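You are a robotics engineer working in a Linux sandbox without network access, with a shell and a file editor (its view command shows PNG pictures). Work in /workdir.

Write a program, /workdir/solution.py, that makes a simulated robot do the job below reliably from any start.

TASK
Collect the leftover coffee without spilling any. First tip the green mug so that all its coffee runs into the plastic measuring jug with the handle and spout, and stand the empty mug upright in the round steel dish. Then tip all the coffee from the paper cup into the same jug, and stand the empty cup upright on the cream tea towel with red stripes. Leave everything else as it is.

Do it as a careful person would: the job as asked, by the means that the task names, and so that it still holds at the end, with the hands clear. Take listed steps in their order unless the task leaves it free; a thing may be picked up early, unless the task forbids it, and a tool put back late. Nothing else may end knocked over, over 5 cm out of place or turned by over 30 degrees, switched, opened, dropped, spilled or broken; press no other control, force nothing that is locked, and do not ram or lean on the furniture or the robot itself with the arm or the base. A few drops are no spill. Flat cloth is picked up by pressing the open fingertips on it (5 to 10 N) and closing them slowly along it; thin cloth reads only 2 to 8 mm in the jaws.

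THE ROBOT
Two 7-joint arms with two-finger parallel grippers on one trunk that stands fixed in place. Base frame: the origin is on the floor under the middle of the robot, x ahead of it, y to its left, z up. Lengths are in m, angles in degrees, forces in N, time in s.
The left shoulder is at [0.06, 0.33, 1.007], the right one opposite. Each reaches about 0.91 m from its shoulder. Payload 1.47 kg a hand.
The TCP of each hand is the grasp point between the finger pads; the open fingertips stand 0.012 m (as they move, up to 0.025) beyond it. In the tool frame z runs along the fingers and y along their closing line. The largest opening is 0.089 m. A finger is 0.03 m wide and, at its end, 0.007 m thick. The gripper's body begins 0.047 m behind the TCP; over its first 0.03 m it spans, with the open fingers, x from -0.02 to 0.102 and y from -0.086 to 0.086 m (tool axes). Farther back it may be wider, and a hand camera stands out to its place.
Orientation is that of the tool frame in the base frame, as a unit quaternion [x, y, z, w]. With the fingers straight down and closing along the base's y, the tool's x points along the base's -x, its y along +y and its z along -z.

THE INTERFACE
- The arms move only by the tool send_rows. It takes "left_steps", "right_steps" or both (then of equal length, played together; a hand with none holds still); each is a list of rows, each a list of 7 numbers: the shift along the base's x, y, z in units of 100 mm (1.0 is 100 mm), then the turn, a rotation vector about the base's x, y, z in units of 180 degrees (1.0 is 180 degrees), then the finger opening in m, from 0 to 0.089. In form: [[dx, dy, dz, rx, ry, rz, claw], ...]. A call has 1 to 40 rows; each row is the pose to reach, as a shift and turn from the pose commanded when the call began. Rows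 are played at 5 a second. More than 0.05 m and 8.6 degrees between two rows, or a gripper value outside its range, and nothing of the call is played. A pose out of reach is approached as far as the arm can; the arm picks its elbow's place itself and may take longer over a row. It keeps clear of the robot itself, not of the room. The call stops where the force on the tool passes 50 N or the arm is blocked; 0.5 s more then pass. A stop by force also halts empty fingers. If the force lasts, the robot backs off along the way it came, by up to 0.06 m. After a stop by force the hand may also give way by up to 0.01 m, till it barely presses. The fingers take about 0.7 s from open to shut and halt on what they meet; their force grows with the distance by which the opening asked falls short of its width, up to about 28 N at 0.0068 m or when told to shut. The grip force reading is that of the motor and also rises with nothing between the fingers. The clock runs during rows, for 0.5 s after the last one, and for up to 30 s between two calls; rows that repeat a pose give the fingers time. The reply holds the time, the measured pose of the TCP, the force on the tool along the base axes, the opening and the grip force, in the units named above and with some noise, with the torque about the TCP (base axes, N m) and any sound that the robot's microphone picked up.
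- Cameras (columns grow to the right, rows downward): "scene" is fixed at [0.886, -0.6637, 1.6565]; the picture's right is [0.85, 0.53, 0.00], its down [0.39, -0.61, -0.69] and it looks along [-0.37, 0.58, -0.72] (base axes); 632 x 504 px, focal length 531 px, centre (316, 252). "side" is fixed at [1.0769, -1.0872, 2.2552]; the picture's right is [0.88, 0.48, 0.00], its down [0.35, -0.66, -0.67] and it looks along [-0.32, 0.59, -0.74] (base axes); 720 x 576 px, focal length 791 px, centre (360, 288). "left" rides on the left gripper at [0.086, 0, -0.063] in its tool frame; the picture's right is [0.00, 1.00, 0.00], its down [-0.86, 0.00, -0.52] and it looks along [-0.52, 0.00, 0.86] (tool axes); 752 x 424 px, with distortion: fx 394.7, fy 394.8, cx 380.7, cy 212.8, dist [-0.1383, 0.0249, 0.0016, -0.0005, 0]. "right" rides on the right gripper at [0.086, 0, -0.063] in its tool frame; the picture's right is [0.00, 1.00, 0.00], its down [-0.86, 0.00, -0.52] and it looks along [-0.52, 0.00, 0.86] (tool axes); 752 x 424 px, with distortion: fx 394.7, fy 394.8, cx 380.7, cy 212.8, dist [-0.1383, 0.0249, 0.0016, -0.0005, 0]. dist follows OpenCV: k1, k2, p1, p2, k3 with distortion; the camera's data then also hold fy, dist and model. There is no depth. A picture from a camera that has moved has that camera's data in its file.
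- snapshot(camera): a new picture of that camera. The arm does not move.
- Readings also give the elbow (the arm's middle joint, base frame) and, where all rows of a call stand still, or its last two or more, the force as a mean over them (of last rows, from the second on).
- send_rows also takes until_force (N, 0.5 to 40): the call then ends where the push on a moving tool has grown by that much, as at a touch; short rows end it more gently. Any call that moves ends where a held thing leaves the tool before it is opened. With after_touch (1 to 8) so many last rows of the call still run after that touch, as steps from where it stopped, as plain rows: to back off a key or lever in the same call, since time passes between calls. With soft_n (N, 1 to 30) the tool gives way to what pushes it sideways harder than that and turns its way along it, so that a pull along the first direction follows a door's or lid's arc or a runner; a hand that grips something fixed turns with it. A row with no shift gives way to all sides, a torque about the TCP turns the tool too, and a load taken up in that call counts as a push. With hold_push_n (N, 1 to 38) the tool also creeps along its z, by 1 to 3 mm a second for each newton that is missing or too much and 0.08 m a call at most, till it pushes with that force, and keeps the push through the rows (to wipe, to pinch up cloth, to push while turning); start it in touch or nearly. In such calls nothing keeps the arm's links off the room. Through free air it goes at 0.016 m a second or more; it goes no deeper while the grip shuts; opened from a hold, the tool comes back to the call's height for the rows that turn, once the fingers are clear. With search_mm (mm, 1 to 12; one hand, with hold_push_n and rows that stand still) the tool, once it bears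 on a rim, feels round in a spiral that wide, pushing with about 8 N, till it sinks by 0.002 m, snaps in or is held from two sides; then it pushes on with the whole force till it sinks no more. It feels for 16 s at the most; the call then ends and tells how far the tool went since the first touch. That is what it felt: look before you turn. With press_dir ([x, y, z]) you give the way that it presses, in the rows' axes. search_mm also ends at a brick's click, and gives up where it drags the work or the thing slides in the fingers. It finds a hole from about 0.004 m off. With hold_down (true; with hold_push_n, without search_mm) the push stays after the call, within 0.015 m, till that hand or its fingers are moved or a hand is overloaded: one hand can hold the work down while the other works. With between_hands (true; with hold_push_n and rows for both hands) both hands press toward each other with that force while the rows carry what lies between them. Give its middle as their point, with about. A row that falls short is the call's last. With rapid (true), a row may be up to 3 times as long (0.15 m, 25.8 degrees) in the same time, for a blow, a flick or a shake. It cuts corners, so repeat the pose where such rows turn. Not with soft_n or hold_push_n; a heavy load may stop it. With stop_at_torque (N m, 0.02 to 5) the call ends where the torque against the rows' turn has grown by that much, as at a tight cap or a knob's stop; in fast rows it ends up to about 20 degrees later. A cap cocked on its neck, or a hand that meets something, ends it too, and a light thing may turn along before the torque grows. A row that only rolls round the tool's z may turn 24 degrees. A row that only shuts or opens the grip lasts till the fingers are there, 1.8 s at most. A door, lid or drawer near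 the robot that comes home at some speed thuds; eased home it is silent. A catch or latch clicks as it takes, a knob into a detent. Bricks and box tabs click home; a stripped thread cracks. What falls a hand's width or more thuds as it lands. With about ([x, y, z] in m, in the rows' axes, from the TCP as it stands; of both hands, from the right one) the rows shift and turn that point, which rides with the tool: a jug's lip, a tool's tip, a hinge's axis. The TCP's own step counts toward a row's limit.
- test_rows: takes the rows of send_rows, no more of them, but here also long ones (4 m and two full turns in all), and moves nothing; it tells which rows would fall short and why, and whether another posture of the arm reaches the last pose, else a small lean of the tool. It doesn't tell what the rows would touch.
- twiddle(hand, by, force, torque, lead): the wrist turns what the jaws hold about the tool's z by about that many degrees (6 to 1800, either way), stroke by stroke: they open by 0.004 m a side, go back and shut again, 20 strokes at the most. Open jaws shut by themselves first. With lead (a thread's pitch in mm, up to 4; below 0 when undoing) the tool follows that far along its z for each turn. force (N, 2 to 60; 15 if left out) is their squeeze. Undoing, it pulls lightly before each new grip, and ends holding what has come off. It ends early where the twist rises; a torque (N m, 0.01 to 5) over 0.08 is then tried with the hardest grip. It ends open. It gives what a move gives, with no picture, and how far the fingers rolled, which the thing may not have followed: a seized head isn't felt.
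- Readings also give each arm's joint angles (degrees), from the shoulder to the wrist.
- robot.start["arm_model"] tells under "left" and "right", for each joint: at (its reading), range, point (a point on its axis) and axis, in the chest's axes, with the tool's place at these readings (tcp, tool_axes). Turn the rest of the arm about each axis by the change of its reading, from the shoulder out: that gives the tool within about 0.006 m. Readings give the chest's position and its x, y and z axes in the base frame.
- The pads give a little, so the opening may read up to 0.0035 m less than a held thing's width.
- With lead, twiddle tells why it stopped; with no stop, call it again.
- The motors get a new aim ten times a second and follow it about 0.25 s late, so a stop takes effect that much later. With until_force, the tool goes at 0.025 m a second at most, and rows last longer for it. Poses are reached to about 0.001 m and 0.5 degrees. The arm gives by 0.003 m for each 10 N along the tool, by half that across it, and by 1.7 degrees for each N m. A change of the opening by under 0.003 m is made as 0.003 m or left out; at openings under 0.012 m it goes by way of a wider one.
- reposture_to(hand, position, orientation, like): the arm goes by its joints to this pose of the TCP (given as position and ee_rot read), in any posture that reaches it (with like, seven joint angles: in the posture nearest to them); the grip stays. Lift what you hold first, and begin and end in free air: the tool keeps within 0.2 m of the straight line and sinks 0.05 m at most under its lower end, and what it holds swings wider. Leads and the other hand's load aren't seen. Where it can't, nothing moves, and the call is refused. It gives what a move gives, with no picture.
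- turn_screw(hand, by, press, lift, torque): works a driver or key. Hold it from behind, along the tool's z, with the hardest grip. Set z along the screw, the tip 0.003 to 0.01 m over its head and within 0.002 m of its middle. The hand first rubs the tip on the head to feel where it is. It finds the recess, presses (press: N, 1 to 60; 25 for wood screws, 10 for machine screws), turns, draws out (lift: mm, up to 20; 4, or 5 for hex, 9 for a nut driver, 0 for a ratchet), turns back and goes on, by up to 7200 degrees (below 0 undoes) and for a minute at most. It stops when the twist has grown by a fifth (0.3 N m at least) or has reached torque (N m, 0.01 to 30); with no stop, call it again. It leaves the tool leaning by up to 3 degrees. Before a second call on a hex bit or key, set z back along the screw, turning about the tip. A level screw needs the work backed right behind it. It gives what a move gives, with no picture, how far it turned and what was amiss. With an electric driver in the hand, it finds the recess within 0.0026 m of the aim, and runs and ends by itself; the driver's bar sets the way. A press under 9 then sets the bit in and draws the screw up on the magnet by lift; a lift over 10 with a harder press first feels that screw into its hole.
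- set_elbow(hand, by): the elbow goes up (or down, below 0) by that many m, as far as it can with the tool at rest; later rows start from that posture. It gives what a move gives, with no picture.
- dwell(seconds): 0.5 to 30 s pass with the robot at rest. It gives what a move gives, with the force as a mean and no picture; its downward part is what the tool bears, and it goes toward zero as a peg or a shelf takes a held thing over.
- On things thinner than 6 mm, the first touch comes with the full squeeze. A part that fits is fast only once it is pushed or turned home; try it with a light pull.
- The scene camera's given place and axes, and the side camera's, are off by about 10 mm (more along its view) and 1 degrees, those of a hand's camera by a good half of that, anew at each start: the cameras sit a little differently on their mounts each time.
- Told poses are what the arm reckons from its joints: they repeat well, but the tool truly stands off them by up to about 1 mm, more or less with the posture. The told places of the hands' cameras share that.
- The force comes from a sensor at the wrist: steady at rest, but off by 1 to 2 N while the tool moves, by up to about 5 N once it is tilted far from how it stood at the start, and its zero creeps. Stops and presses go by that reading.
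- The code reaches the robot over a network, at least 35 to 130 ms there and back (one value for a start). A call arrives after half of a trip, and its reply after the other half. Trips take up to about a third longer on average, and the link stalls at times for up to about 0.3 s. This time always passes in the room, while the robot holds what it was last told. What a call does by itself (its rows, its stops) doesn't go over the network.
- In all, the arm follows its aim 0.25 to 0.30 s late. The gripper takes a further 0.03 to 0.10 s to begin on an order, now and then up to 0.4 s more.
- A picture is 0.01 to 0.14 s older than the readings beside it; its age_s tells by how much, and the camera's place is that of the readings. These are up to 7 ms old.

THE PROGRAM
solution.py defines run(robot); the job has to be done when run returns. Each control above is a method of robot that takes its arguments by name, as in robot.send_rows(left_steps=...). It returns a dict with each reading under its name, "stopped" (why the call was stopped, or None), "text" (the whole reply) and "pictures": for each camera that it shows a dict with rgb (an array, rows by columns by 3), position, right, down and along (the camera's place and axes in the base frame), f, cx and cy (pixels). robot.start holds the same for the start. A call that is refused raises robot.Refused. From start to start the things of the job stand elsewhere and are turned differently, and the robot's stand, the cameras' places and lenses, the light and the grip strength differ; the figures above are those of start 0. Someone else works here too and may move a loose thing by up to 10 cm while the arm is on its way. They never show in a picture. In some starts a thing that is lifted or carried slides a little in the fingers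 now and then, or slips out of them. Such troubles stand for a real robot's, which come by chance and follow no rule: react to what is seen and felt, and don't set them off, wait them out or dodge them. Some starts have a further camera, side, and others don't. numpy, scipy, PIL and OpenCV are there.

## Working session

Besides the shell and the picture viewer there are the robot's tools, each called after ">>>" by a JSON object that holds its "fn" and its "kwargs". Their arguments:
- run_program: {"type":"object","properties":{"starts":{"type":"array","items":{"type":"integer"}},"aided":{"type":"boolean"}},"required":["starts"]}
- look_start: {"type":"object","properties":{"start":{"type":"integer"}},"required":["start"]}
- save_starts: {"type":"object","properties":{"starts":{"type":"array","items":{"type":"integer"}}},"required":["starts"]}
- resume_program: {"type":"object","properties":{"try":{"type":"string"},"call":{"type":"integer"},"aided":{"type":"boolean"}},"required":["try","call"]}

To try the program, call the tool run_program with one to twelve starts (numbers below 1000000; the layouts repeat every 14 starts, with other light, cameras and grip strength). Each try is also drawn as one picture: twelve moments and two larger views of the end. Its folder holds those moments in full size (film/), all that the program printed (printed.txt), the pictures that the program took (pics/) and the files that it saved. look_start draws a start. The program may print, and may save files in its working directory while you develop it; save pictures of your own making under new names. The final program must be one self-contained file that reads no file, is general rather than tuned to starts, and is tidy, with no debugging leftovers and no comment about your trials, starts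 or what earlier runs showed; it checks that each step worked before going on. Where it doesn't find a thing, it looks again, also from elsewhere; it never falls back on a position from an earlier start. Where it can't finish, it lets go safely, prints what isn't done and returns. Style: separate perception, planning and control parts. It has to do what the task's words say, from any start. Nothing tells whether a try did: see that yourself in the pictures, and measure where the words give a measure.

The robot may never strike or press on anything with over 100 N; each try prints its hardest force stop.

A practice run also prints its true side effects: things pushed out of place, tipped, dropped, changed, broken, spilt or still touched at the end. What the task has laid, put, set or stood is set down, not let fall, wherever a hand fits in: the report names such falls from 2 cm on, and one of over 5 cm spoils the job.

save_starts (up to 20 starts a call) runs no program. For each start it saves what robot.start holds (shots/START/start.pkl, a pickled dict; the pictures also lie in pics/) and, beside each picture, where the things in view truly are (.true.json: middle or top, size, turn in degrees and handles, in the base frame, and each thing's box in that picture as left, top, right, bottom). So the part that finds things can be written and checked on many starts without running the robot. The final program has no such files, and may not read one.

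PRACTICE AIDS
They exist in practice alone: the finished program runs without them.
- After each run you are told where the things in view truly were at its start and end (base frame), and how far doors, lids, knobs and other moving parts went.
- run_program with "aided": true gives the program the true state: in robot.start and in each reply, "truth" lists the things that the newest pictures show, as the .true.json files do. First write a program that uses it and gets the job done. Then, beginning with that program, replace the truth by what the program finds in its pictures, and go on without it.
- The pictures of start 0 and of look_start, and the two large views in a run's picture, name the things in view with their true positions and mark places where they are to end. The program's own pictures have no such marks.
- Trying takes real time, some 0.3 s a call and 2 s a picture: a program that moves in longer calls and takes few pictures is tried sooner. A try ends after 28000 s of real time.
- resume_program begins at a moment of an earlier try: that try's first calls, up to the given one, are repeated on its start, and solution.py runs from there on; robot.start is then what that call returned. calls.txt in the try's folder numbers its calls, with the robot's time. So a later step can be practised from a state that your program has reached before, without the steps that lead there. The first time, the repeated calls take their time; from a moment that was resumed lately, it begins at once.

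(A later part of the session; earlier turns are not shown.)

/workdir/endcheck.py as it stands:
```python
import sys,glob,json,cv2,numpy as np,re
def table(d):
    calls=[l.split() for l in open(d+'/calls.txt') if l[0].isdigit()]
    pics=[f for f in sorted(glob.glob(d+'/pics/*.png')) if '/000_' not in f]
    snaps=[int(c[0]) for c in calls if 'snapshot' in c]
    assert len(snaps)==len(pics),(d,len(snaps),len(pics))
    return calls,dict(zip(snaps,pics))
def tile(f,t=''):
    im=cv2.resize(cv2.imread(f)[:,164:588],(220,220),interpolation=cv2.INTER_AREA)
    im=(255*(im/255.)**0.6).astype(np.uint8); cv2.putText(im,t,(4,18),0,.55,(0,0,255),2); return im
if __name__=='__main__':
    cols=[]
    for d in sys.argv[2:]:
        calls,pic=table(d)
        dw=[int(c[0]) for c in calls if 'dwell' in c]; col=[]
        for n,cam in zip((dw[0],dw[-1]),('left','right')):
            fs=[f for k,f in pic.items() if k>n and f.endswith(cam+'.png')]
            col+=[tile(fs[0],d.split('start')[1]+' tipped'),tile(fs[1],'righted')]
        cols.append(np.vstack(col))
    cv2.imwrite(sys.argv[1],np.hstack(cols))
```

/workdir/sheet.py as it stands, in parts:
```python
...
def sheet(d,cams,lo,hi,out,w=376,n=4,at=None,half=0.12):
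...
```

View /workdir/v/e024.png

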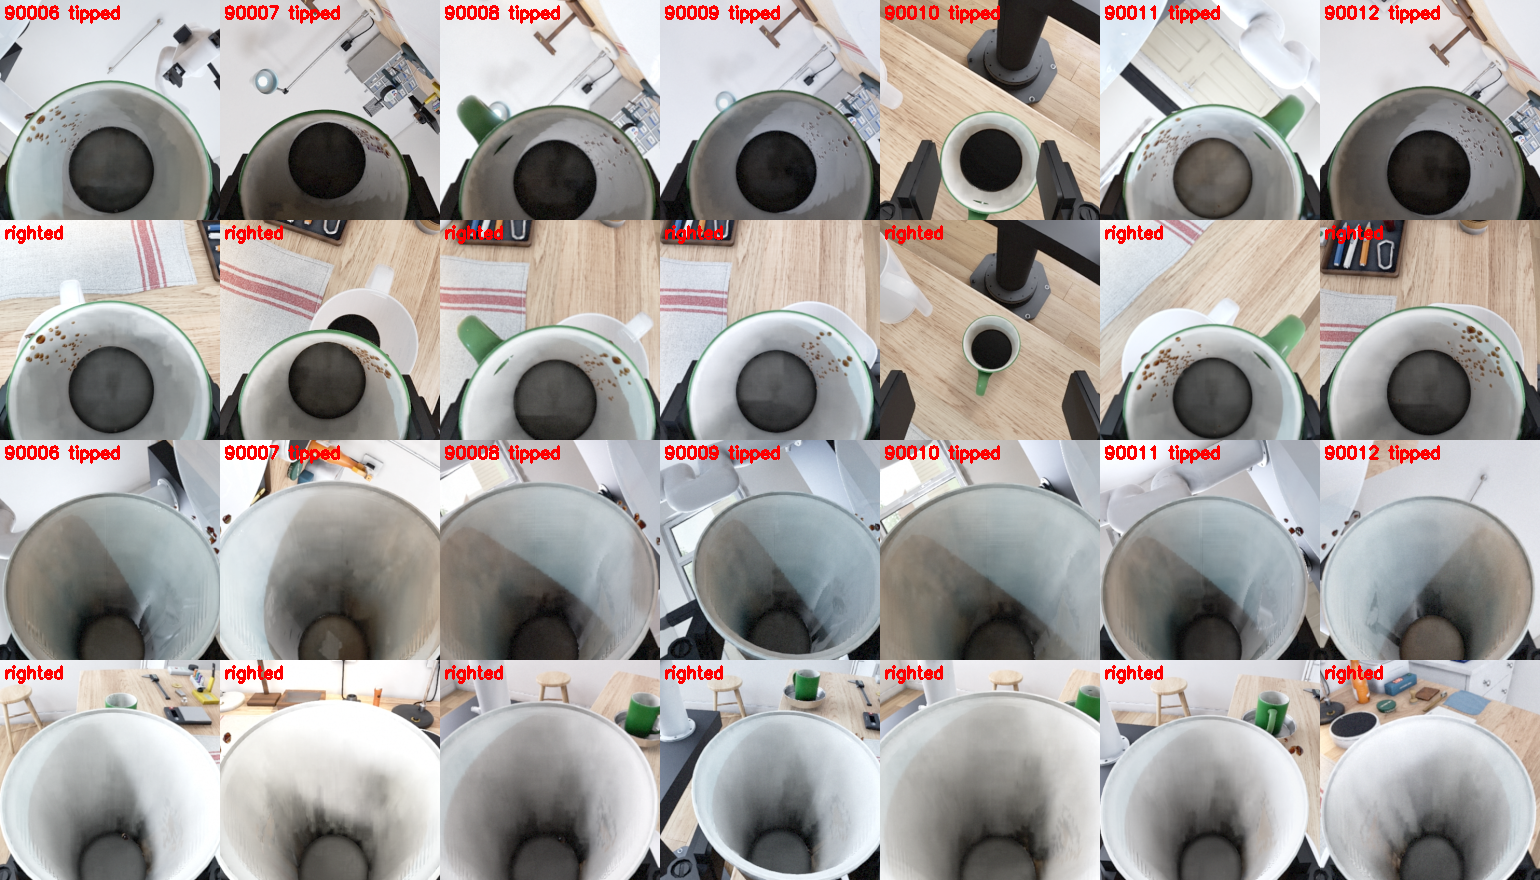

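View /workdir/v/e025.png

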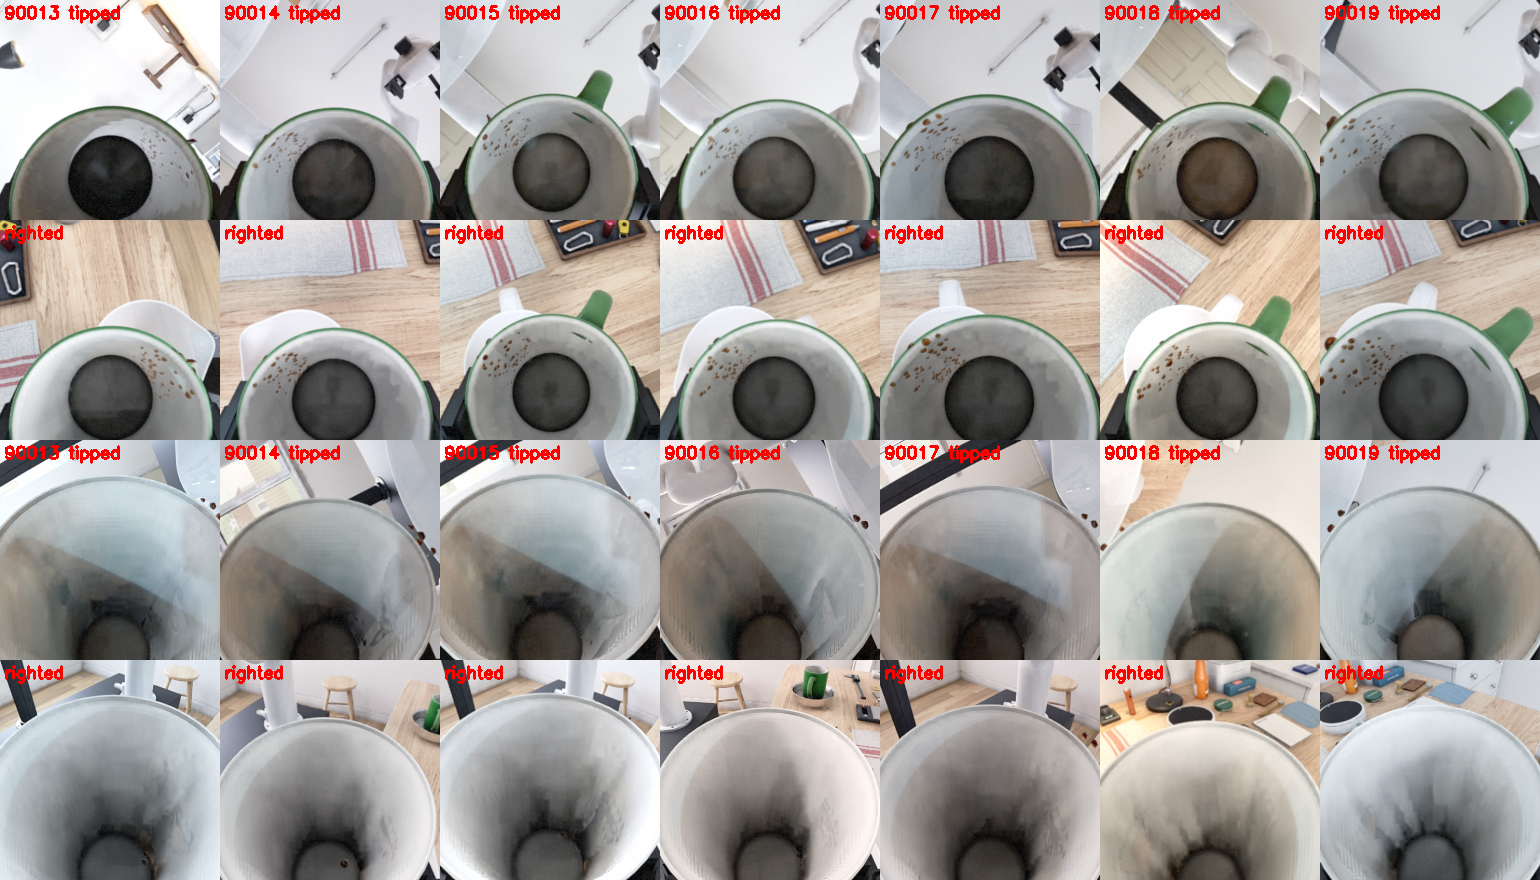

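```bash
cd /workdir && for d in runs/024_start90010 runs/025_start90018; do echo $d; grep -v snapshot $d/calls.txt | cut -c1-170 | head -80; done; cat sheet.py
```

```text
runs/024_start90010
1 6.9 s reposture_to
2 10.3 s reposture_to
7 12.9 s reposture_to
8 15.7 s reposture_to
17 51.6 s reposture_to
18 54.5 s reposture_to
23 62.1 s send_rows
28 67.2 s send_rows
33 70.7 s send_rows
34 72.5 s send_rows
39 76.4 s send_rows
40 78.0 s dwell
45 82.1 s send_rows
46 84.8 s send_rows
47 86.4 s send_rows
52 89.0 s reposture_to
53 91.5 s reposture_to
58 99.2 s send_rows
63 104.2 s send_rows
68 107.6 s send_rows
69 109.5 s send_rows
74 115.2 s send_rows
79 118.8 s send_rows
80 123.9 s send_rows
85 126.8 s send_rows
86 130.3 s send_rows
91 135.1 s send_rows
96 143.5 s send_rows
97 146.6 s dwell
102 150.4 s send_rows
103 156.2 s send_rows
108 159.6 s send_rows
109 167.1 s send_rows
114 171.9 s send_rows
119 174.7 s send_rows
120 178.9 s send_rows
125 182.6 s send_rows
126 185.3 s send_rows
127 187.8 s send_rows
132 191.0 s reposture_to
133 196.5 s reposture_to
138 206.8 s send_rows
143 212.8 s send_rows
148 216.3 s send_rows
149 218.2 s send_rows
154 223.9 s send_rows
159 233.2 s send_rows
164 238.7 s send_rows
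169 241.6 s send_rows
170 244.9 s send_rows
175 253.2 s send_rows
176 256.3 s dwell
181 259.7 s send_rows
182 265.6 s send_rows
187 269.2 s send_rows
188 275.9 s send_rows
193 281.1 s send_rows
198 283.9 s send_rows
199 289.0 s send_rows
204 294.1 s send_rows
205 297.2 s send_rows
206 300.5 s send_rows
runs/025_start90018
1 6.7 s reposture_to
2 10.0 s reposture_to
7 12.4 s reposture_to
8 14.4 s reposture_to
17 48.2 s reposture_to
18 50.7 s reposture_to
23 58.3 s send_rows
28 63.2 s send_rows
33 66.5 s send_rows
34 68.4 s send_rows
39 73.5 s send_rows
44 76.5 s send_rows
45 82.3 s send_rows
50 87.8 s send_rows
55 93.0 s send_rows
60 100.8 s send_rows
61 103.8 s dwell
66 107.4 s send_rows
67 113.0 s send_rows
72 115.7 s send_rows
73 123.8 s send_rows
78 128.1 s send_rows
83 131.0 s send_rows
84 135.3 s send_rows
89 138.9 s send_rows
90 141.6 s send_rows
91 144.1 s send_rows
96 147.2 s reposture_to
97 157.0 s reposture_to
102 166.5 s send_rows
107 172.0 s send_rows
112 176.2 s send_rows
113 177.5 s send_rows
114 179.1 s dwell
119 184.4 s send_rows
124 189.6 s send_rows
125 196.5 s send_rows
130 199.6 s send_rows
131 203.3 s send_rows
136 208.6 s send_rows
141 216.8 s send_rows
142 219.9 s dwell
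147 223.8 s send_rows
148 229.7 s send_rows
153 238.0 s send_rows
158 243.1 s send_rows
163 246.2 s send_rows
164 250.5 s send_rows
169 254.5 s send_rows
170 257.5 s send_rows
171 260.6 s send_rows
180 266.3 s reposture_to
import cv2,numpy as np,json
from endcheck import table
def crop(f,p,half,s):
    j=json.load(open(f[:-4]+'.json')); l=np.array([j['right'],j['down'],j['along']])@(np.array(p)-j['position'])
    u=l[:2]/l[2]*j['f']+[j['cx'],j['cy']]; r=half*j['f']/l[2]
    return cv2.warpAffine(cv2.imread(f),np.array([[s/r,0,s-u[0]*s/r],[0,s/r,s-u[1]*s/r]]),(2*s,2*s),flags=cv2.INTER_CUBIC)
def sheet(d,cams,lo,hi,out,w=376,n=4,at=None,half=0.12):
    calls,pic=table(d); t={int(c[0]):c[1] for c in calls}; ims=[]
    for cam in cams:
        for k,f in pic.items():
            if lo<=k<=hi and f.endswith(cam+'.png'):
                if at is None: im=cv2.resize(cv2.imread(f),(w,int(w*424/752)),interpolation=cv2.INTER_AREA)
                elif cam in at[1]: im=crop(f,at[0],half,w//2)
                else: im=cv2.resize(cv2.imread(f)[:,164:588],(w//2*2,)*2,interpolation=cv2.INTER_AREA)
                im=(255*(im/255.)**0.75).astype(np.uint8)
                cv2.putText(im,f'{k} {t[k]}s {cam}',(4,18),0,.55,(0,0,255),2); ims.append(im)
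    while len(ims)%n: ims.append(ims[0]*0)
    cv2.imwrite(out,np.vstack([np.hstack(ims[i:i+n]) for i in range(0,len(ims),n)]))
```

View /workdir/runs/024_start90010/film.png

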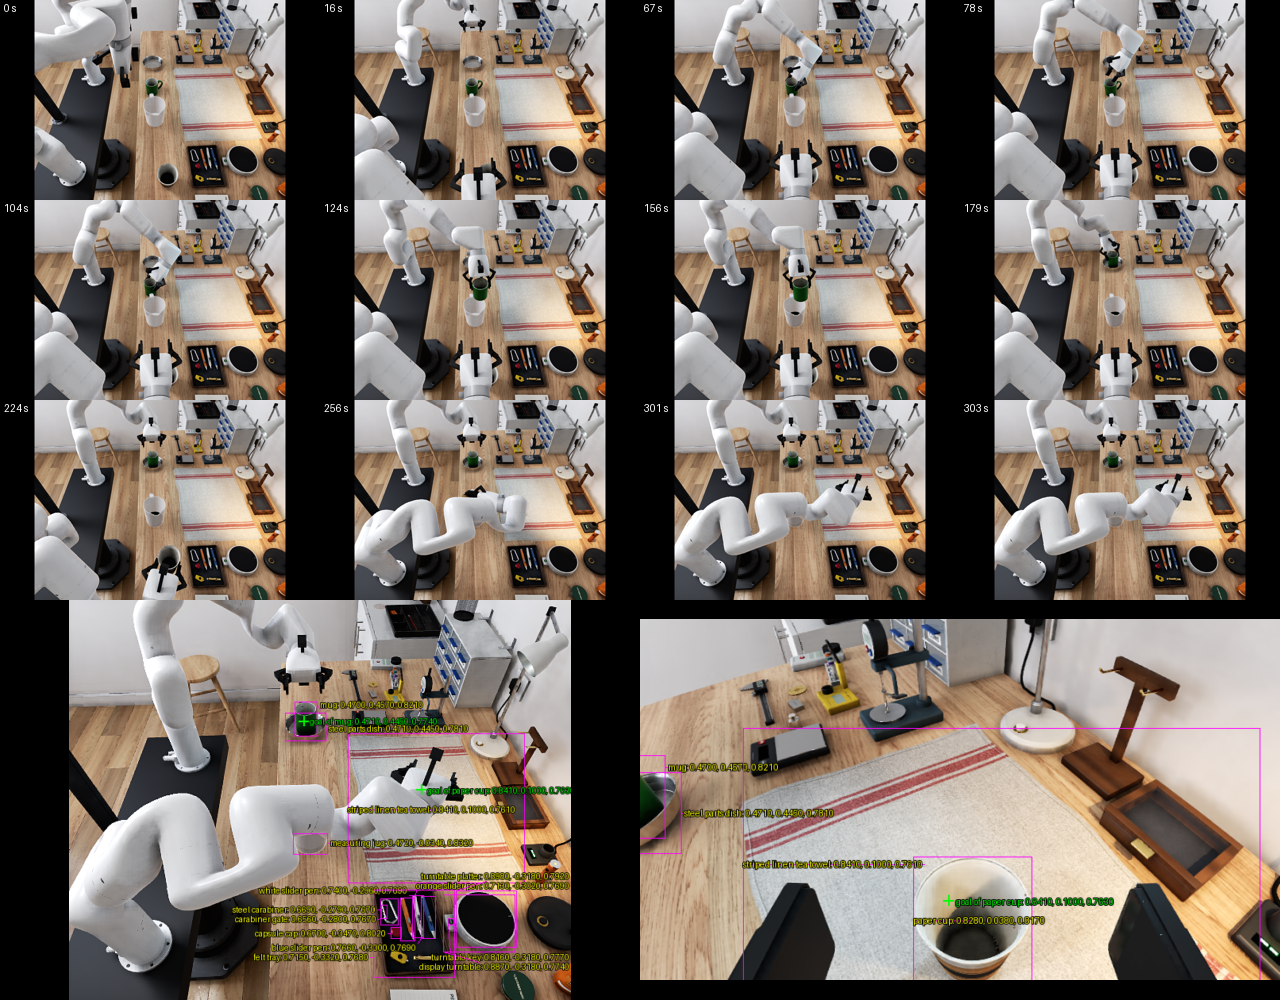

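```bash
cd /workdir && python3 - <<'E'
from sheet import *
import cv2,numpy as np
sheet('runs/024_start90010',['left','scene'],34,51,'v/a.png',w=300,n=6,at=([0.479,0.18,0.83],['scene']),half=0.13)
sheet('runs/024_start90010',['left','right'],97,107,'v/b.png',w=450,n=4)
sheet('runs/025_start90018',['right','scene'],107,123,'v/c.png',w=300,n=6,at=([0.366,-0.436,0.84],['scene']),half=0.13)
ims=[cv2.imread(f'v/{k}.png') for k in 'abc']
print([i.shape for i in ims])
W=max(i.shape[1] for i in ims)
cv2.imwrite('v/slips.png',np.vstack([np.pad(i,((0,6),(0,W-i.shape[1]),(0,0))) for i in ims]))
E
```

```text
[(300, 1800, 3), (253, 1800, 3), (300, 1800, 3)]
```

View /workdir/v/slips.png

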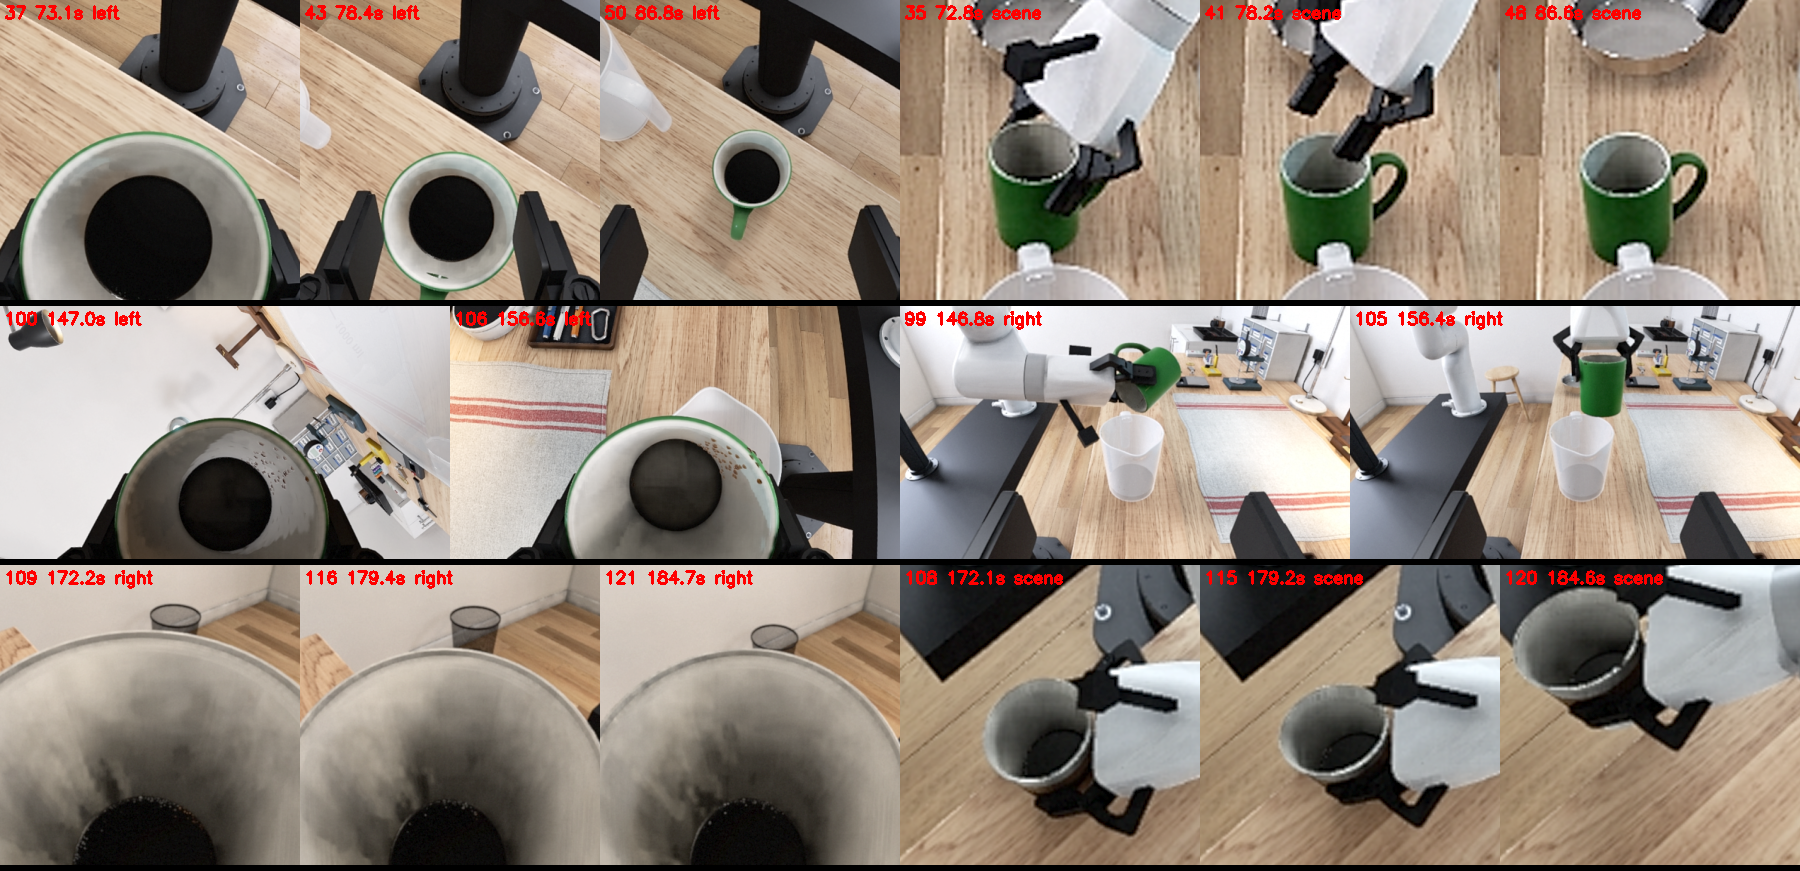

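>>> {"fn": "run_program", "kwargs": {"starts": [15551,222010,347829,461232,578903,733338,999989]}}

```text
start 15551: the program ran to its end; ended at 273 s after 179 calls; force stops 0; side effects: none; picture: runs/026_start15551/film.png
truly, at the start (base frame, m): mug middle [0.448, 0.191, 0.807], turned -46.0 degrees; measuring jug middle [0.353, -0.1, 0.832], turned 1.0 degrees; parts dish top [0.416, 0.463, 0.774], turned -109.0 degrees; paper cup middle [0.431, -0.509, 0.816], turned 49.0 degrees; striped linen tea towel middle [0.741, 0.05, 0.761], its own corners [[0.531, 0.355, 0.761], [0.534, -0.245, 0.761], [0.956, -0.249, 0.761], [0.954, 0.351, 0.762]], 100% lying open
truly, at the end (base frame, m): mug middle [0.422, 0.451, 0.821], turned -50.0 degrees; measuring jug middle [0.353, -0.1, 0.832], turned 1.0 degrees; parts dish top [0.416, 0.463, 0.774], turned -109.0 degrees; paper cup middle [0.727, 0.054, 0.817], turned 90.0 degrees; striped linen tea towel middle [0.741, 0.05, 0.761], its own corners [[0.531, 0.355, 0.761], [0.534, -0.245, 0.761], [0.956, -0.249, 0.761], [0.954, 0.351, 0.762]], 100% lying open; show case lid middle [1.027, -0.02, 0.79], turned to -0.0 degrees (shut 0.0, open 100.0); show case middle [1.028, -0.02, 0.773], turned -90.0 degrees; torch button middle [0.981, -0.265, 0.827], slid to -0.0 (shut 0.0, open 0.002); steel parts dish middle [0.416, 0.463, 0.781], turned -109.0 degrees; blue slider pen middle [0.666, -0.35, 0.769], turned -87.0 degrees; white slider pen middle [0.64, -0.346, 0.769], turned -92.0 degrees; orange pocket torch middle [0.992, -0.262, 0.806], turned -75.0 degrees; turntable platter middle [0.798, -0.368, 0.792], turned to -0.0 degrees (shut 0.0, open 360.0); blue pen thumb slider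 middle [0.666, -0.36, 0.776], slid to 0.0 (shut 0.0, open 0.008); turntable key middle [0.716, -0.368, 0.777], slid to -0.0 (shut 0.0, open 0.002); charging dock middle [1.022, -0.185, 0.78], turned -90.0 degrees
truly, parts that move: scale power key slides from 0 (shut) to 2 (open) mm: -0 at the start, -0 to -0 on the way, -0 at the end; tare key slides from 0 (shut) to 2 (open) mm: -0 at the start, -0 to -0 on the way, -0 at the end; gauge zero key slides from 0 (shut) to 2 (open) mm: -0 at the start, -0 to -0 on the way, -0 at the end; gauge power key slides from 0 (shut) to 2 (open) mm: -0 at the start, -0 to -0 on the way, -0 at the end; contact arm turns from 0 (shut) to 78 (open) degrees: -0 at the start, -0 to -0 on the way, -0 at the end; lifting lever turns from 0 (shut) to 38 (open) degrees: -0 at the start, -0 to -0 on the way, -0 at the end; gauge plunger slides from 0 (shut) to 30 (open) mm: -0 at the start, -0 to -0 on the way, -0 at the end; fob light button slides from 0 (shut) to 2 (open) mm: -0 at the start, -0 to -0 on the way, -0 at the end
Done.

start 222010: the program ran to its end; ended at 255 s after 181 calls; force stops 0; side effects: none; picture: runs/026_start222010/film.png
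truly, at the start (base frame, m): mug middle [0.489, 0.128, 0.807], turned -156.0 degrees; measuring jug middle [0.48, -0.035, 0.832], turned -90.0 degrees; parts dish top [0.474, 0.476, 0.774], turned 85.0 degrees; paper cup middle [0.366, -0.436, 0.816], turned -103.0 degrees; striped linen tea towel middle [0.791, 0.1, 0.761], its own corners [[0.581, 0.405, 0.761], [0.584, -0.195, 0.761], [1.006, -0.199, 0.761], [1.004, 0.401, 0.762]], 100% lying open
truly, at the end (base frame, m): mug middle [0.477, 0.463, 0.821], turned -81.0 degrees; measuring jug middle [0.48, -0.035, 0.832], turned -90.0 degrees; paper cup middle [0.659, 0.166, 0.817], turned 26.0 degrees; striped linen tea towel middle [0.791, 0.1, 0.761], its own corners [[0.581, 0.405, 0.761], [0.584, -0.195, 0.761], [1.006, -0.199, 0.761], [1.004, 0.401, 0.762]], 100% lying open; tare key middle [0.626, 0.466, 0.777], slid to -0.0 (shut 0.0, open 0.002); steel parts dish middle [0.474, 0.476, 0.781], turned 85.0 degrees; lifting lever middle [0.86, 0.418, 0.851], turned to -0.0 degrees (shut 0.0, open 38.0); pocket scale middle [0.672, 0.498, 0.769], turned -93.0 degrees; gauge zero key middle [0.847, 0.475, 0.908], slid to -0.0 (shut 0.0, open 0.002); gauge power key middle [0.847, 0.495, 0.908], slid to -0.0 (shut 0.0, open 0.002); digital caliper middle [0.632, 0.741, 0.763], turned -88.0 degrees; scale power key middle [0.63, 0.534, 0.777], slid to -0.0 (shut 0.0, open 0.002)
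truly, parts that move: tare key slides from 0 (shut) to 2 (open) mm: -0 at the start, -0 to -0 on the way, -0 at the end; scale power key slides from 0 (shut) to 2 (open) mm: -0 at the start, -0 to -0 on the way, -0 at the end; gauge zero key slides from 0 (shut) to 2 (open) mm: -0 at the start, -0 to -0 on the way, -0 at the end; gauge power key slides from 0 (shut) to 2 (open) mm: -0 at the start, -0 to -0 on the way, -0 at the end; lifting lever turns from 0 (shut) to 38 (open) degrees: -0 at the start, -0 to -0 on the way, -0 at the end; fob light button slides from 0 (shut) to 2 (open) mm: -0 at the start, -0 to -0 on the way, -0 at the end; carabiner gate turns from 0 (shut) to 32 (open) degrees: -0 at the start, -0 to -0 on the way, -0 at the end; orange pen thumb slider slides from 0 (shut) to 8 (open) mm: 0 at the start, 0 to 0 on the way, 0 at the end
Done.

start 347829: the program ran to its end; ended at 260 s after 178 calls; force stops 0; side effects: none; picture: runs/026_start347829/film.png
truly, at the start (base frame, m): mug middle [0.441, 0.272, 0.807], turned -6.0 degrees; measuring jug middle [0.466, -0.121, 0.832], turned -45.0 degrees; parts dish top [0.51, 0.559, 0.774], turned -96.0 degrees; paper cup middle [0.42, -0.481, 0.816], turned 34.0 degrees; striped linen tea towel middle [0.841, 0.05, 0.761], its own corners [[0.631, 0.355, 0.761], [0.634, -0.245, 0.761], [1.056, -0.249, 0.761], [1.054, 0.351, 0.762]], 100% lying open
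truly, at the end (base frame, m): mug middle [0.517, 0.57, 0.821], turned 54.0 degrees; measuring jug middle [0.466, -0.121, 0.832], turned -45.0 degrees; parts dish top [0.51, 0.559, 0.774], turned -96.0 degrees; paper cup middle [0.824, 0.056, 0.817], turned 161.0 degrees; striped linen tea towel middle [0.841, 0.05, 0.761], its own corners [[0.631, 0.355, 0.761], [0.634, -0.245, 0.761], [1.056, -0.249, 0.761], [1.054, 0.351, 0.762]], 100% lying open; lifting lever middle [0.91, 0.368, 0.851], turned to -0.0 degrees (shut 0.0, open 38.0)
truly, parts that move: tare key slides from 0 (shut) to 2 (open) mm: -0 at the start, -0 to -0 on the way, -0 at the end; scale power key slides from 0 (shut) to 2 (open) mm: -0 at the start, -0 to -0 on the way, -0 at the end; gauge zero key slides from 0 (shut) to 2 (open) mm: -0 at the start, -0 to -0 on the way, -0 at the end; gauge power key slides from 0 (shut) to 2 (open) mm: -0 at the start, -0 to -0 on the way, -0 at the end; fob light button slides from 0 (shut) to 2 (open) mm: -0 at the start, -0 to -0 on the way, -0 at the end; carabiner gate turns from 0 (shut) to 32 (open) degrees: -0 at the start, -0 to -0 on the way, -0 at the end; orange pen thumb slider slides from 0 (shut) to 8 (open) mm: 0 at the start, 0 to 0 on the way, 0 at the end; white pen thumb slider slides from 0 (shut) to 8 (open) mm: 0 at the start, 0 to 0 on the way, 0 at the end
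Done.

start 461232: the program ran to its end; ended at 256 s after 184 calls; force stops 0; side effects: none; picture: runs/026_start461232/film.png
truly, at the start (base frame, m): mug middle [0.437, 0.153, 0.807], turned -76.0 degrees; measuring jug middle [0.467, -0.048, 0.832], turned -135.0 degrees; parts dish top [0.486, 0.4, 0.774], turned -102.0 degrees; paper cup middle [0.419, -0.384, 0.816], turned 62.0 degrees; striped linen tea towel middle [0.791, 0.05, 0.761], its own corners [[0.581, 0.355, 0.761], [0.584, -0.245, 0.761], [1.007, -0.248, 0.761], [1.003, 0.351, 0.762]], 100% lying open
truly, at the end (base frame, m): mug middle [0.5, 0.393, 0.821], turned -27.0 degrees; measuring jug middle [0.467, -0.048, 0.832], turned -135.0 degrees; parts dish top [0.486, 0.4, 0.774], turned -102.0 degrees; paper cup middle [0.72, 0.117, 0.817], turned 176.0 degrees; striped linen tea towel middle [0.791, 0.05, 0.761], its own corners [[0.581, 0.355, 0.761], [0.584, -0.245, 0.761], [1.007, -0.248, 0.761], [1.004, 0.351, 0.762]], 100% lying open; steel parts dish middle [0.486, 0.4, 0.781], turned -102.0 degrees; lifting lever middle [0.86, 0.368, 0.851], turned to -0.0 degrees (shut 0.0, open 38.0); pocket scale middle [0.672, 0.448, 0.769], turned -93.0 degrees; gauge plunger middle [0.86, 0.435, 0.824], slid to -0.0 (shut 0.0, open 0.03); thickness gauge middle [0.885, 0.433, 0.874], turned -90.0 degrees
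truly, parts that move: tare key slides from 0 (shut) to 2 (open) mm: -0 at the start, -0 to -0 on the way, -0 at the end; scale power key slides from 0 (shut) to 2 (open) mm: -0 at the start, -0 to -0 on the way, -0 at the end; gauge zero key slides from 0 (shut) to 2 (open) mm: -0 at the start, -0 to -0 on the way, -0 at the end; gauge power key slides from 0 (shut) to 2 (open) mm: -0 at the start, -0 to -0 on the way, -0 at the end; contact arm turns from 0 (shut) to 78 (open) degrees: -0 at the start, -0 to -0 on the way, -0 at the end; lifting lever turns from 0 (shut) to 38 (open) degrees: -0 at the start, -0 to -0 on the way, -0 at the end; fob light button slides from 0 (shut) to 2 (open) mm: -0 at the start, -0 to -0 on the way, -0 at the end; carabiner gate turns from 0 (shut) to 32 (open) degrees: -0 at the start, -0 to -0 on the way, -0 at the end
Done.

start 578903: the program ran to its end; ended at 244 s after 175 calls; force stops 0; side effects: none; picture: runs/026_start578903/film.png
truly, at the start (base frame, m): mug middle [0.414, 0.223, 0.807], turned 82.0 degrees; measuring jug middle [0.509, -0.059, 0.832], turned 11.0 degrees; parts dish top [0.453, 0.541, 0.774], turned 60.0 degrees; paper cup middle [0.561, -0.473, 0.816], turned -67.0 degrees; striped linen tea towel middle [0.841, 0.05, 0.761], its own corners [[0.631, 0.355, 0.761], [0.634, -0.245, 0.761], [1.057, -0.248, 0.761], [1.053, 0.351, 0.762]], 100% lying open
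truly, at the end (base frame, m): mug middle [0.448, 0.552, 0.821], turned 128.0 degrees; measuring jug middle [0.509, -0.059, 0.832], turned 11.0 degrees; parts dish top [0.453, 0.541, 0.774], turned 60.0 degrees; paper cup middle [0.769, 0.052, 0.817], turned -59.0 degrees; striped linen tea towel middle [0.841, 0.05, 0.761], its own corners [[0.631, 0.355, 0.761], [0.634, -0.245, 0.761], [1.057, -0.248, 0.761], [1.054, 0.351, 0.762]], 100% lying open; tare key middle [0.676, 0.416, 0.777], slid to -0.0 (shut 0.0, open 0.002); steel carabiner middle [0.669, -0.329, 0.767], turned -82.0 degrees; white slider pen middle [0.74, -0.346, 0.769], turned -92.0 degrees; blue slider pen middle [0.766, -0.35, 0.769], turned -87.0 degrees; orange slider pen middle [0.713, -0.352, 0.769], turned -86.0 degrees; steel parts dish middle [0.453, 0.541, 0.781], turned 60.0 degrees; scale power key middle [0.68, 0.484, 0.777], slid to -0.0 (shut 0.0, open 0.002); turntable key middle [0.816, -0.368, 0.777], slid to -0.0 (shut 0.0, open 0.002); pocket scale middle [0.722, 0.448, 0.769], turned -93.0 degrees; capsule cap middle [0.67, -0.397, 0.802], turned -90.0 degrees; turntable platter middle [0.898, -0.368, 0.792], turned to -0.0 degrees (shut 0.0, open 360.0)
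truly, parts that move: tare key slides from 0 (shut) to 2 (open) mm: -0 at the start, -0 to -0 on the way, -0 at the end; scale power key slides from 0 (shut) to 2 (open) mm: -0 at the start, -0 to -0 on the way, -0 at the end; gauge zero key slides from 0 (shut) to 2 (open) mm: -0 at the start, -0 to -0 on the way, -0 at the end; gauge power key slides from 0 (shut) to 2 (open) mm: -0 at the start, -0 to -0 on the way, -0 at the end; fob light button slides from 0 (shut) to 2 (open) mm: -0 at the start, -0 to -0 on the way, -0 at the end; carabiner gate turns from 0 (shut) to 32 (open) degrees: -0 at the start, -0 to -0 on the way, -0 at the end; orange pen thumb slider slides from 0 (shut) to 8 (open) mm: 0 at the start, 0 to 0 on the way, 0 at the end; turntable key slides from 0 (shut) to 2 (open) mm: -0 at the start, -0 to -0 on the way, -0 at the end
Done.

start 733338: the program ran to its end; ended at 248 s after 176 calls; force stops 0; side effects: none; picture: runs/026_start733338/film.png
truly, at the start (base frame, m): mug middle [0.479, 0.18, 0.807], turned 20.0 degrees; measuring jug middle [0.472, -0.034, 0.832], turned 99.0 degrees; parts dish top [0.471, 0.445, 0.774], turned 128.0 degrees; paper cup middle [0.521, -0.398, 0.816], turned 179.0 degrees; striped linen tea towel middle [0.841, 0.1, 0.761], its own corners [[0.631, 0.405, 0.761], [0.634, -0.195, 0.761], [1.056, -0.199, 0.761], [1.054, 0.401, 0.762]], 100% lying open
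truly, at the end (base frame, m): mug middle [0.468, 0.459, 0.821], turned 105.0 degrees; measuring jug middle [0.472, -0.034, 0.832], turned 99.0 degrees; parts dish top [0.471, 0.445, 0.774], turned 128.0 degrees; paper cup middle [0.827, 0.036, 0.817], turned 162.0 degrees; striped linen tea towel middle [0.841, 0.1, 0.761], its own corners [[0.631, 0.405, 0.761], [0.634, -0.195, 0.761], [1.056, -0.199, 0.761], [1.054, 0.401, 0.762]], 100% lying open; steel parts dish middle [0.471, 0.445, 0.781], turned 128.0 degrees; white slider pen middle [0.74, -0.296, 0.769], turned -92.0 degrees; blue slider pen middle [0.766, -0.3, 0.769], turned -87.0 degrees; white pen thumb slider middle [0.74, -0.306, 0.776], slid to 0.0 (shut 0.0, open 0.008); steel carabiner middle [0.669, -0.279, 0.767], turned -82.0 degrees; orange slider pen middle [0.713, -0.302, 0.769], turned -86.0 degrees; turntable key middle [0.816, -0.318, 0.777], slid to -0.0 (shut 0.0, open 0.002); carabiner gate middle [0.656, -0.28, 0.767], turned to -0.0 degrees (shut 0.0, open 32.0); orange pen thumb slider middle [0.714, -0.312, 0.776], slid to 0.0 (shut 0.0, open 0.008); turntable platter middle [0.898, -0.318, 0.792], turned to -0.0 degrees (shut 0.0, open 360.0); display turntable middle [0.887, -0.318, 0.774], turned -90.0 degrees
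truly, parts that move: tare key slides from 0 (shut) to 2 (open) mm: -0 at the start, -0 to -0 on the way, -0 at the end; scale power key slides from 0 (shut) to 2 (open) mm: -0 at the start, -0 to -0 on the way, -0 at the end; gauge zero key slides from 0 (shut) to 2 (open) mm: -0 at the start, -0 to -0 on the way, -0 at the end; fob light button slides from 0 (shut) to 2 (open) mm: -0 at the start, -0 to -0 on the way, -0 at the end; carabiner gate turns from 0 (shut) to 32 (open) degrees: -0 at the start, -0 to -0 on the way, -0 at the end; orange pen thumb slider slides from 0 (shut) to 8 (open) mm: 0 at the start, 0 to 0 on the way, 0 at the end; white pen thumb slider slides from 0 (shut) to 8 (open) mm: 0 at the start, 0 to 0 on the way, 0 at the end; show case lid turns from 0 (shut) to 100 (open) degrees: -0 at the start, -0 to -0 on the way, -0 at the end
Done.

start 999989: the program ran to its end; ended at 273 s after 184 calls; force stops 0; side effects: none; picture: runs/026_start999989/film.png
truly, at the start (base frame, m): mug middle [0.448, 0.191, 0.807], turned -46.0 degrees; measuring jug middle [0.353, -0.1, 0.832], turned 1.0 degrees; parts dish top [0.416, 0.463, 0.774], turned -109.0 degrees; paper cup middle [0.431, -0.509, 0.816], turned 49.0 degrees; striped linen tea towel middle [0.741, 0.05, 0.761], its own corners [[0.531, 0.355, 0.761], [0.534, -0.245, 0.761], [0.956, -0.249, 0.761], [0.954, 0.351, 0.762]], 100% lying open
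truly, at the end (base frame, m): mug middle [0.424, 0.454, 0.821], turned -49.0 degrees; measuring jug middle [0.353, -0.1, 0.832], turned 1.0 degrees; paper cup middle [0.724, 0.052, 0.817], turned 153.0 degrees; striped linen tea towel middle [0.741, 0.05, 0.761], its own corners [[0.531, 0.355, 0.761], [0.534, -0.245, 0.761], [0.956, -0.249, 0.761], [0.954, 0.351, 0.762]], 100% lying open; lifting lever middle [0.81, 0.368, 0.851], turned to -0.0 degrees (shut 0.0, open 38.0); steel parts dish middle [0.416, 0.463, 0.781], turned -109.0 degrees; tare key middle [0.576, 0.416, 0.777], slid to -0.0 (shut 0.0, open 0.002)
truly, parts that move: scale power key slides from 0 (shut) to 2 (open) mm: -0 at the start, -0 to -0 on the way, -0 at the end; tare key slides from 0 (shut) to 2 (open) mm: -0 at the start, -0 to -0 on the way, -0 at the end; gauge zero key slides from 0 (shut) to 2 (open) mm: -0 at the start, -0 to -0 on the way, -0 at the end; gauge power key slides from 0 (shut) to 2 (open) mm: -0 at the start, -0 to -0 on the way, -0 at the end; contact arm turns from 0 (shut) to 78 (open) degrees: -0 at the start, -0 to -0 on the way, -0 at the end; lifting lever turns from 0 (shut) to 38 (open) degrees: -0 at the start, -0 to -0 on the way, -0 at the end; gauge plunger slides from 0 (shut) to 30 (open) mm: -0 at the start, -0 to -0 on the way, -0 at the end; fob light button slides from 0 (shut) to 2 (open) mm: -0 at the start, -0 to -0 on the way, -0 at the end
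Righting it: the paper cup slipped in the fingers.
Done.
```

```bash
cd /workdir && python3 endcheck.py v/e026.png runs/026*; grep -v snapshot runs/026_start999989/calls.txt | tail -32 | tr '\n' ';'; cmp solution.py good_v3.py && echo same
```

```text
73 123.0 s send_rows;74 131.7 s send_rows;79 136.1 s send_rows;84 139.0 s send_rows;85 143.3 s send_rows;90 146.8 s send_rows;91 149.5 s send_rows;92 151.7 s send_rows;97 158.9 s reposture_to;98 169.1 s reposture_to;103 178.4 s send_rows;108 183.9 s send_rows;113 187.1 s send_rows;114 188.9 s send_rows;119 194.2 s send_rows;124 199.7 s send_rows;125 206.5 s send_rows;130 211.9 s send_rows;135 217.0 s send_rows;140 225.0 s send_rows;141 228.1 s dwell;146 231.9 s send_rows;147 233.5 s dwell;152 237.0 s send_rows;153 241.7 s send_rows;158 251.1 s send_rows;163 255.8 s send_rows;168 258.3 s send_rows;169 262.5 s send_rows;174 265.6 s send_rows;175 268.7 s send_rows;176 271.9 s send_rows;same
```

View /workdir/v/e026.png

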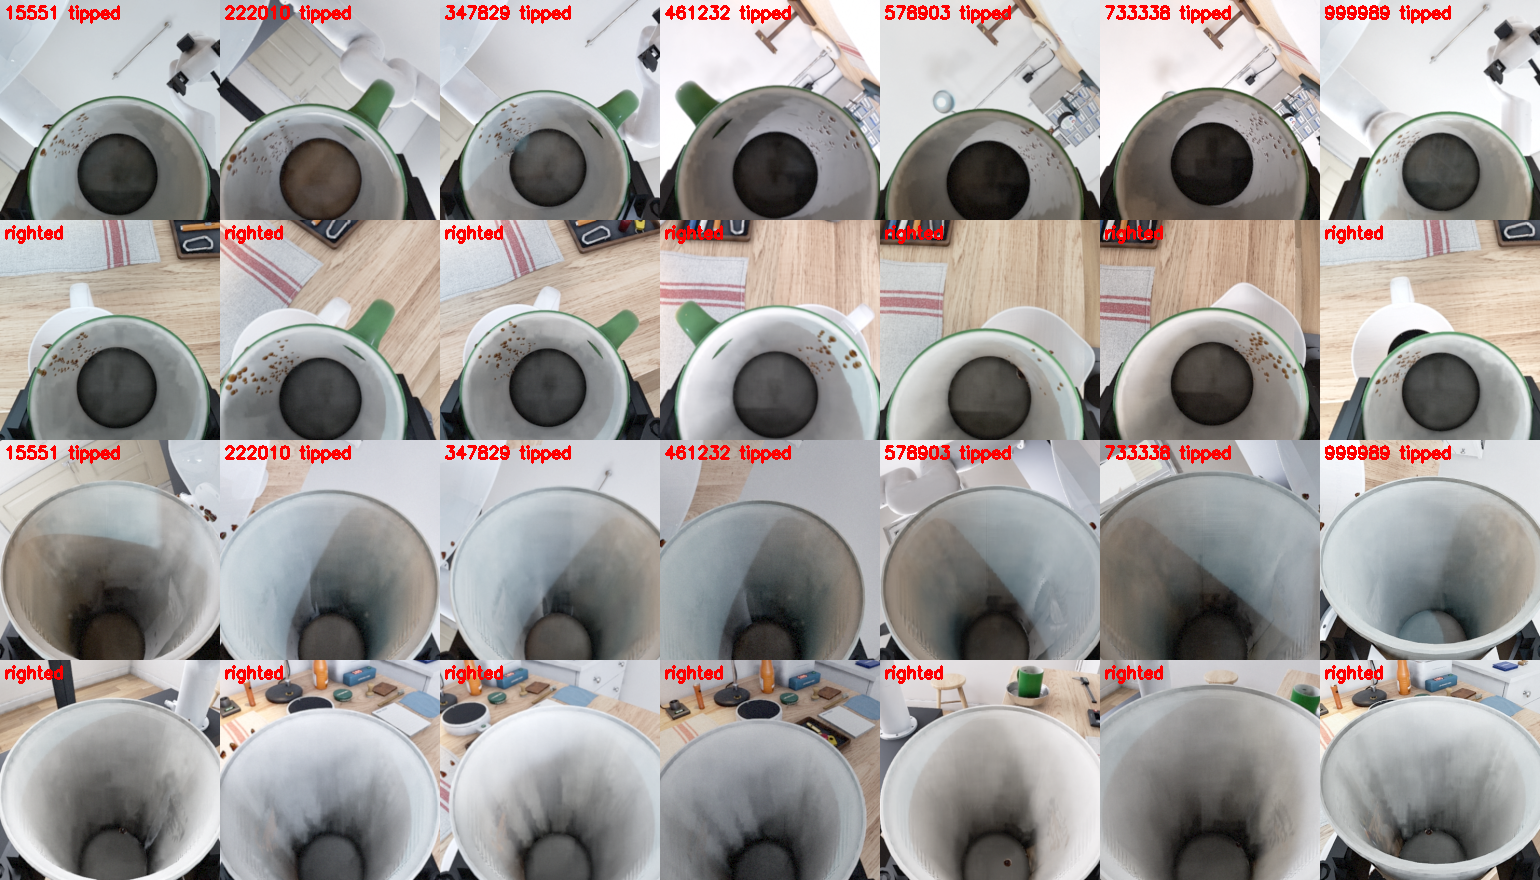

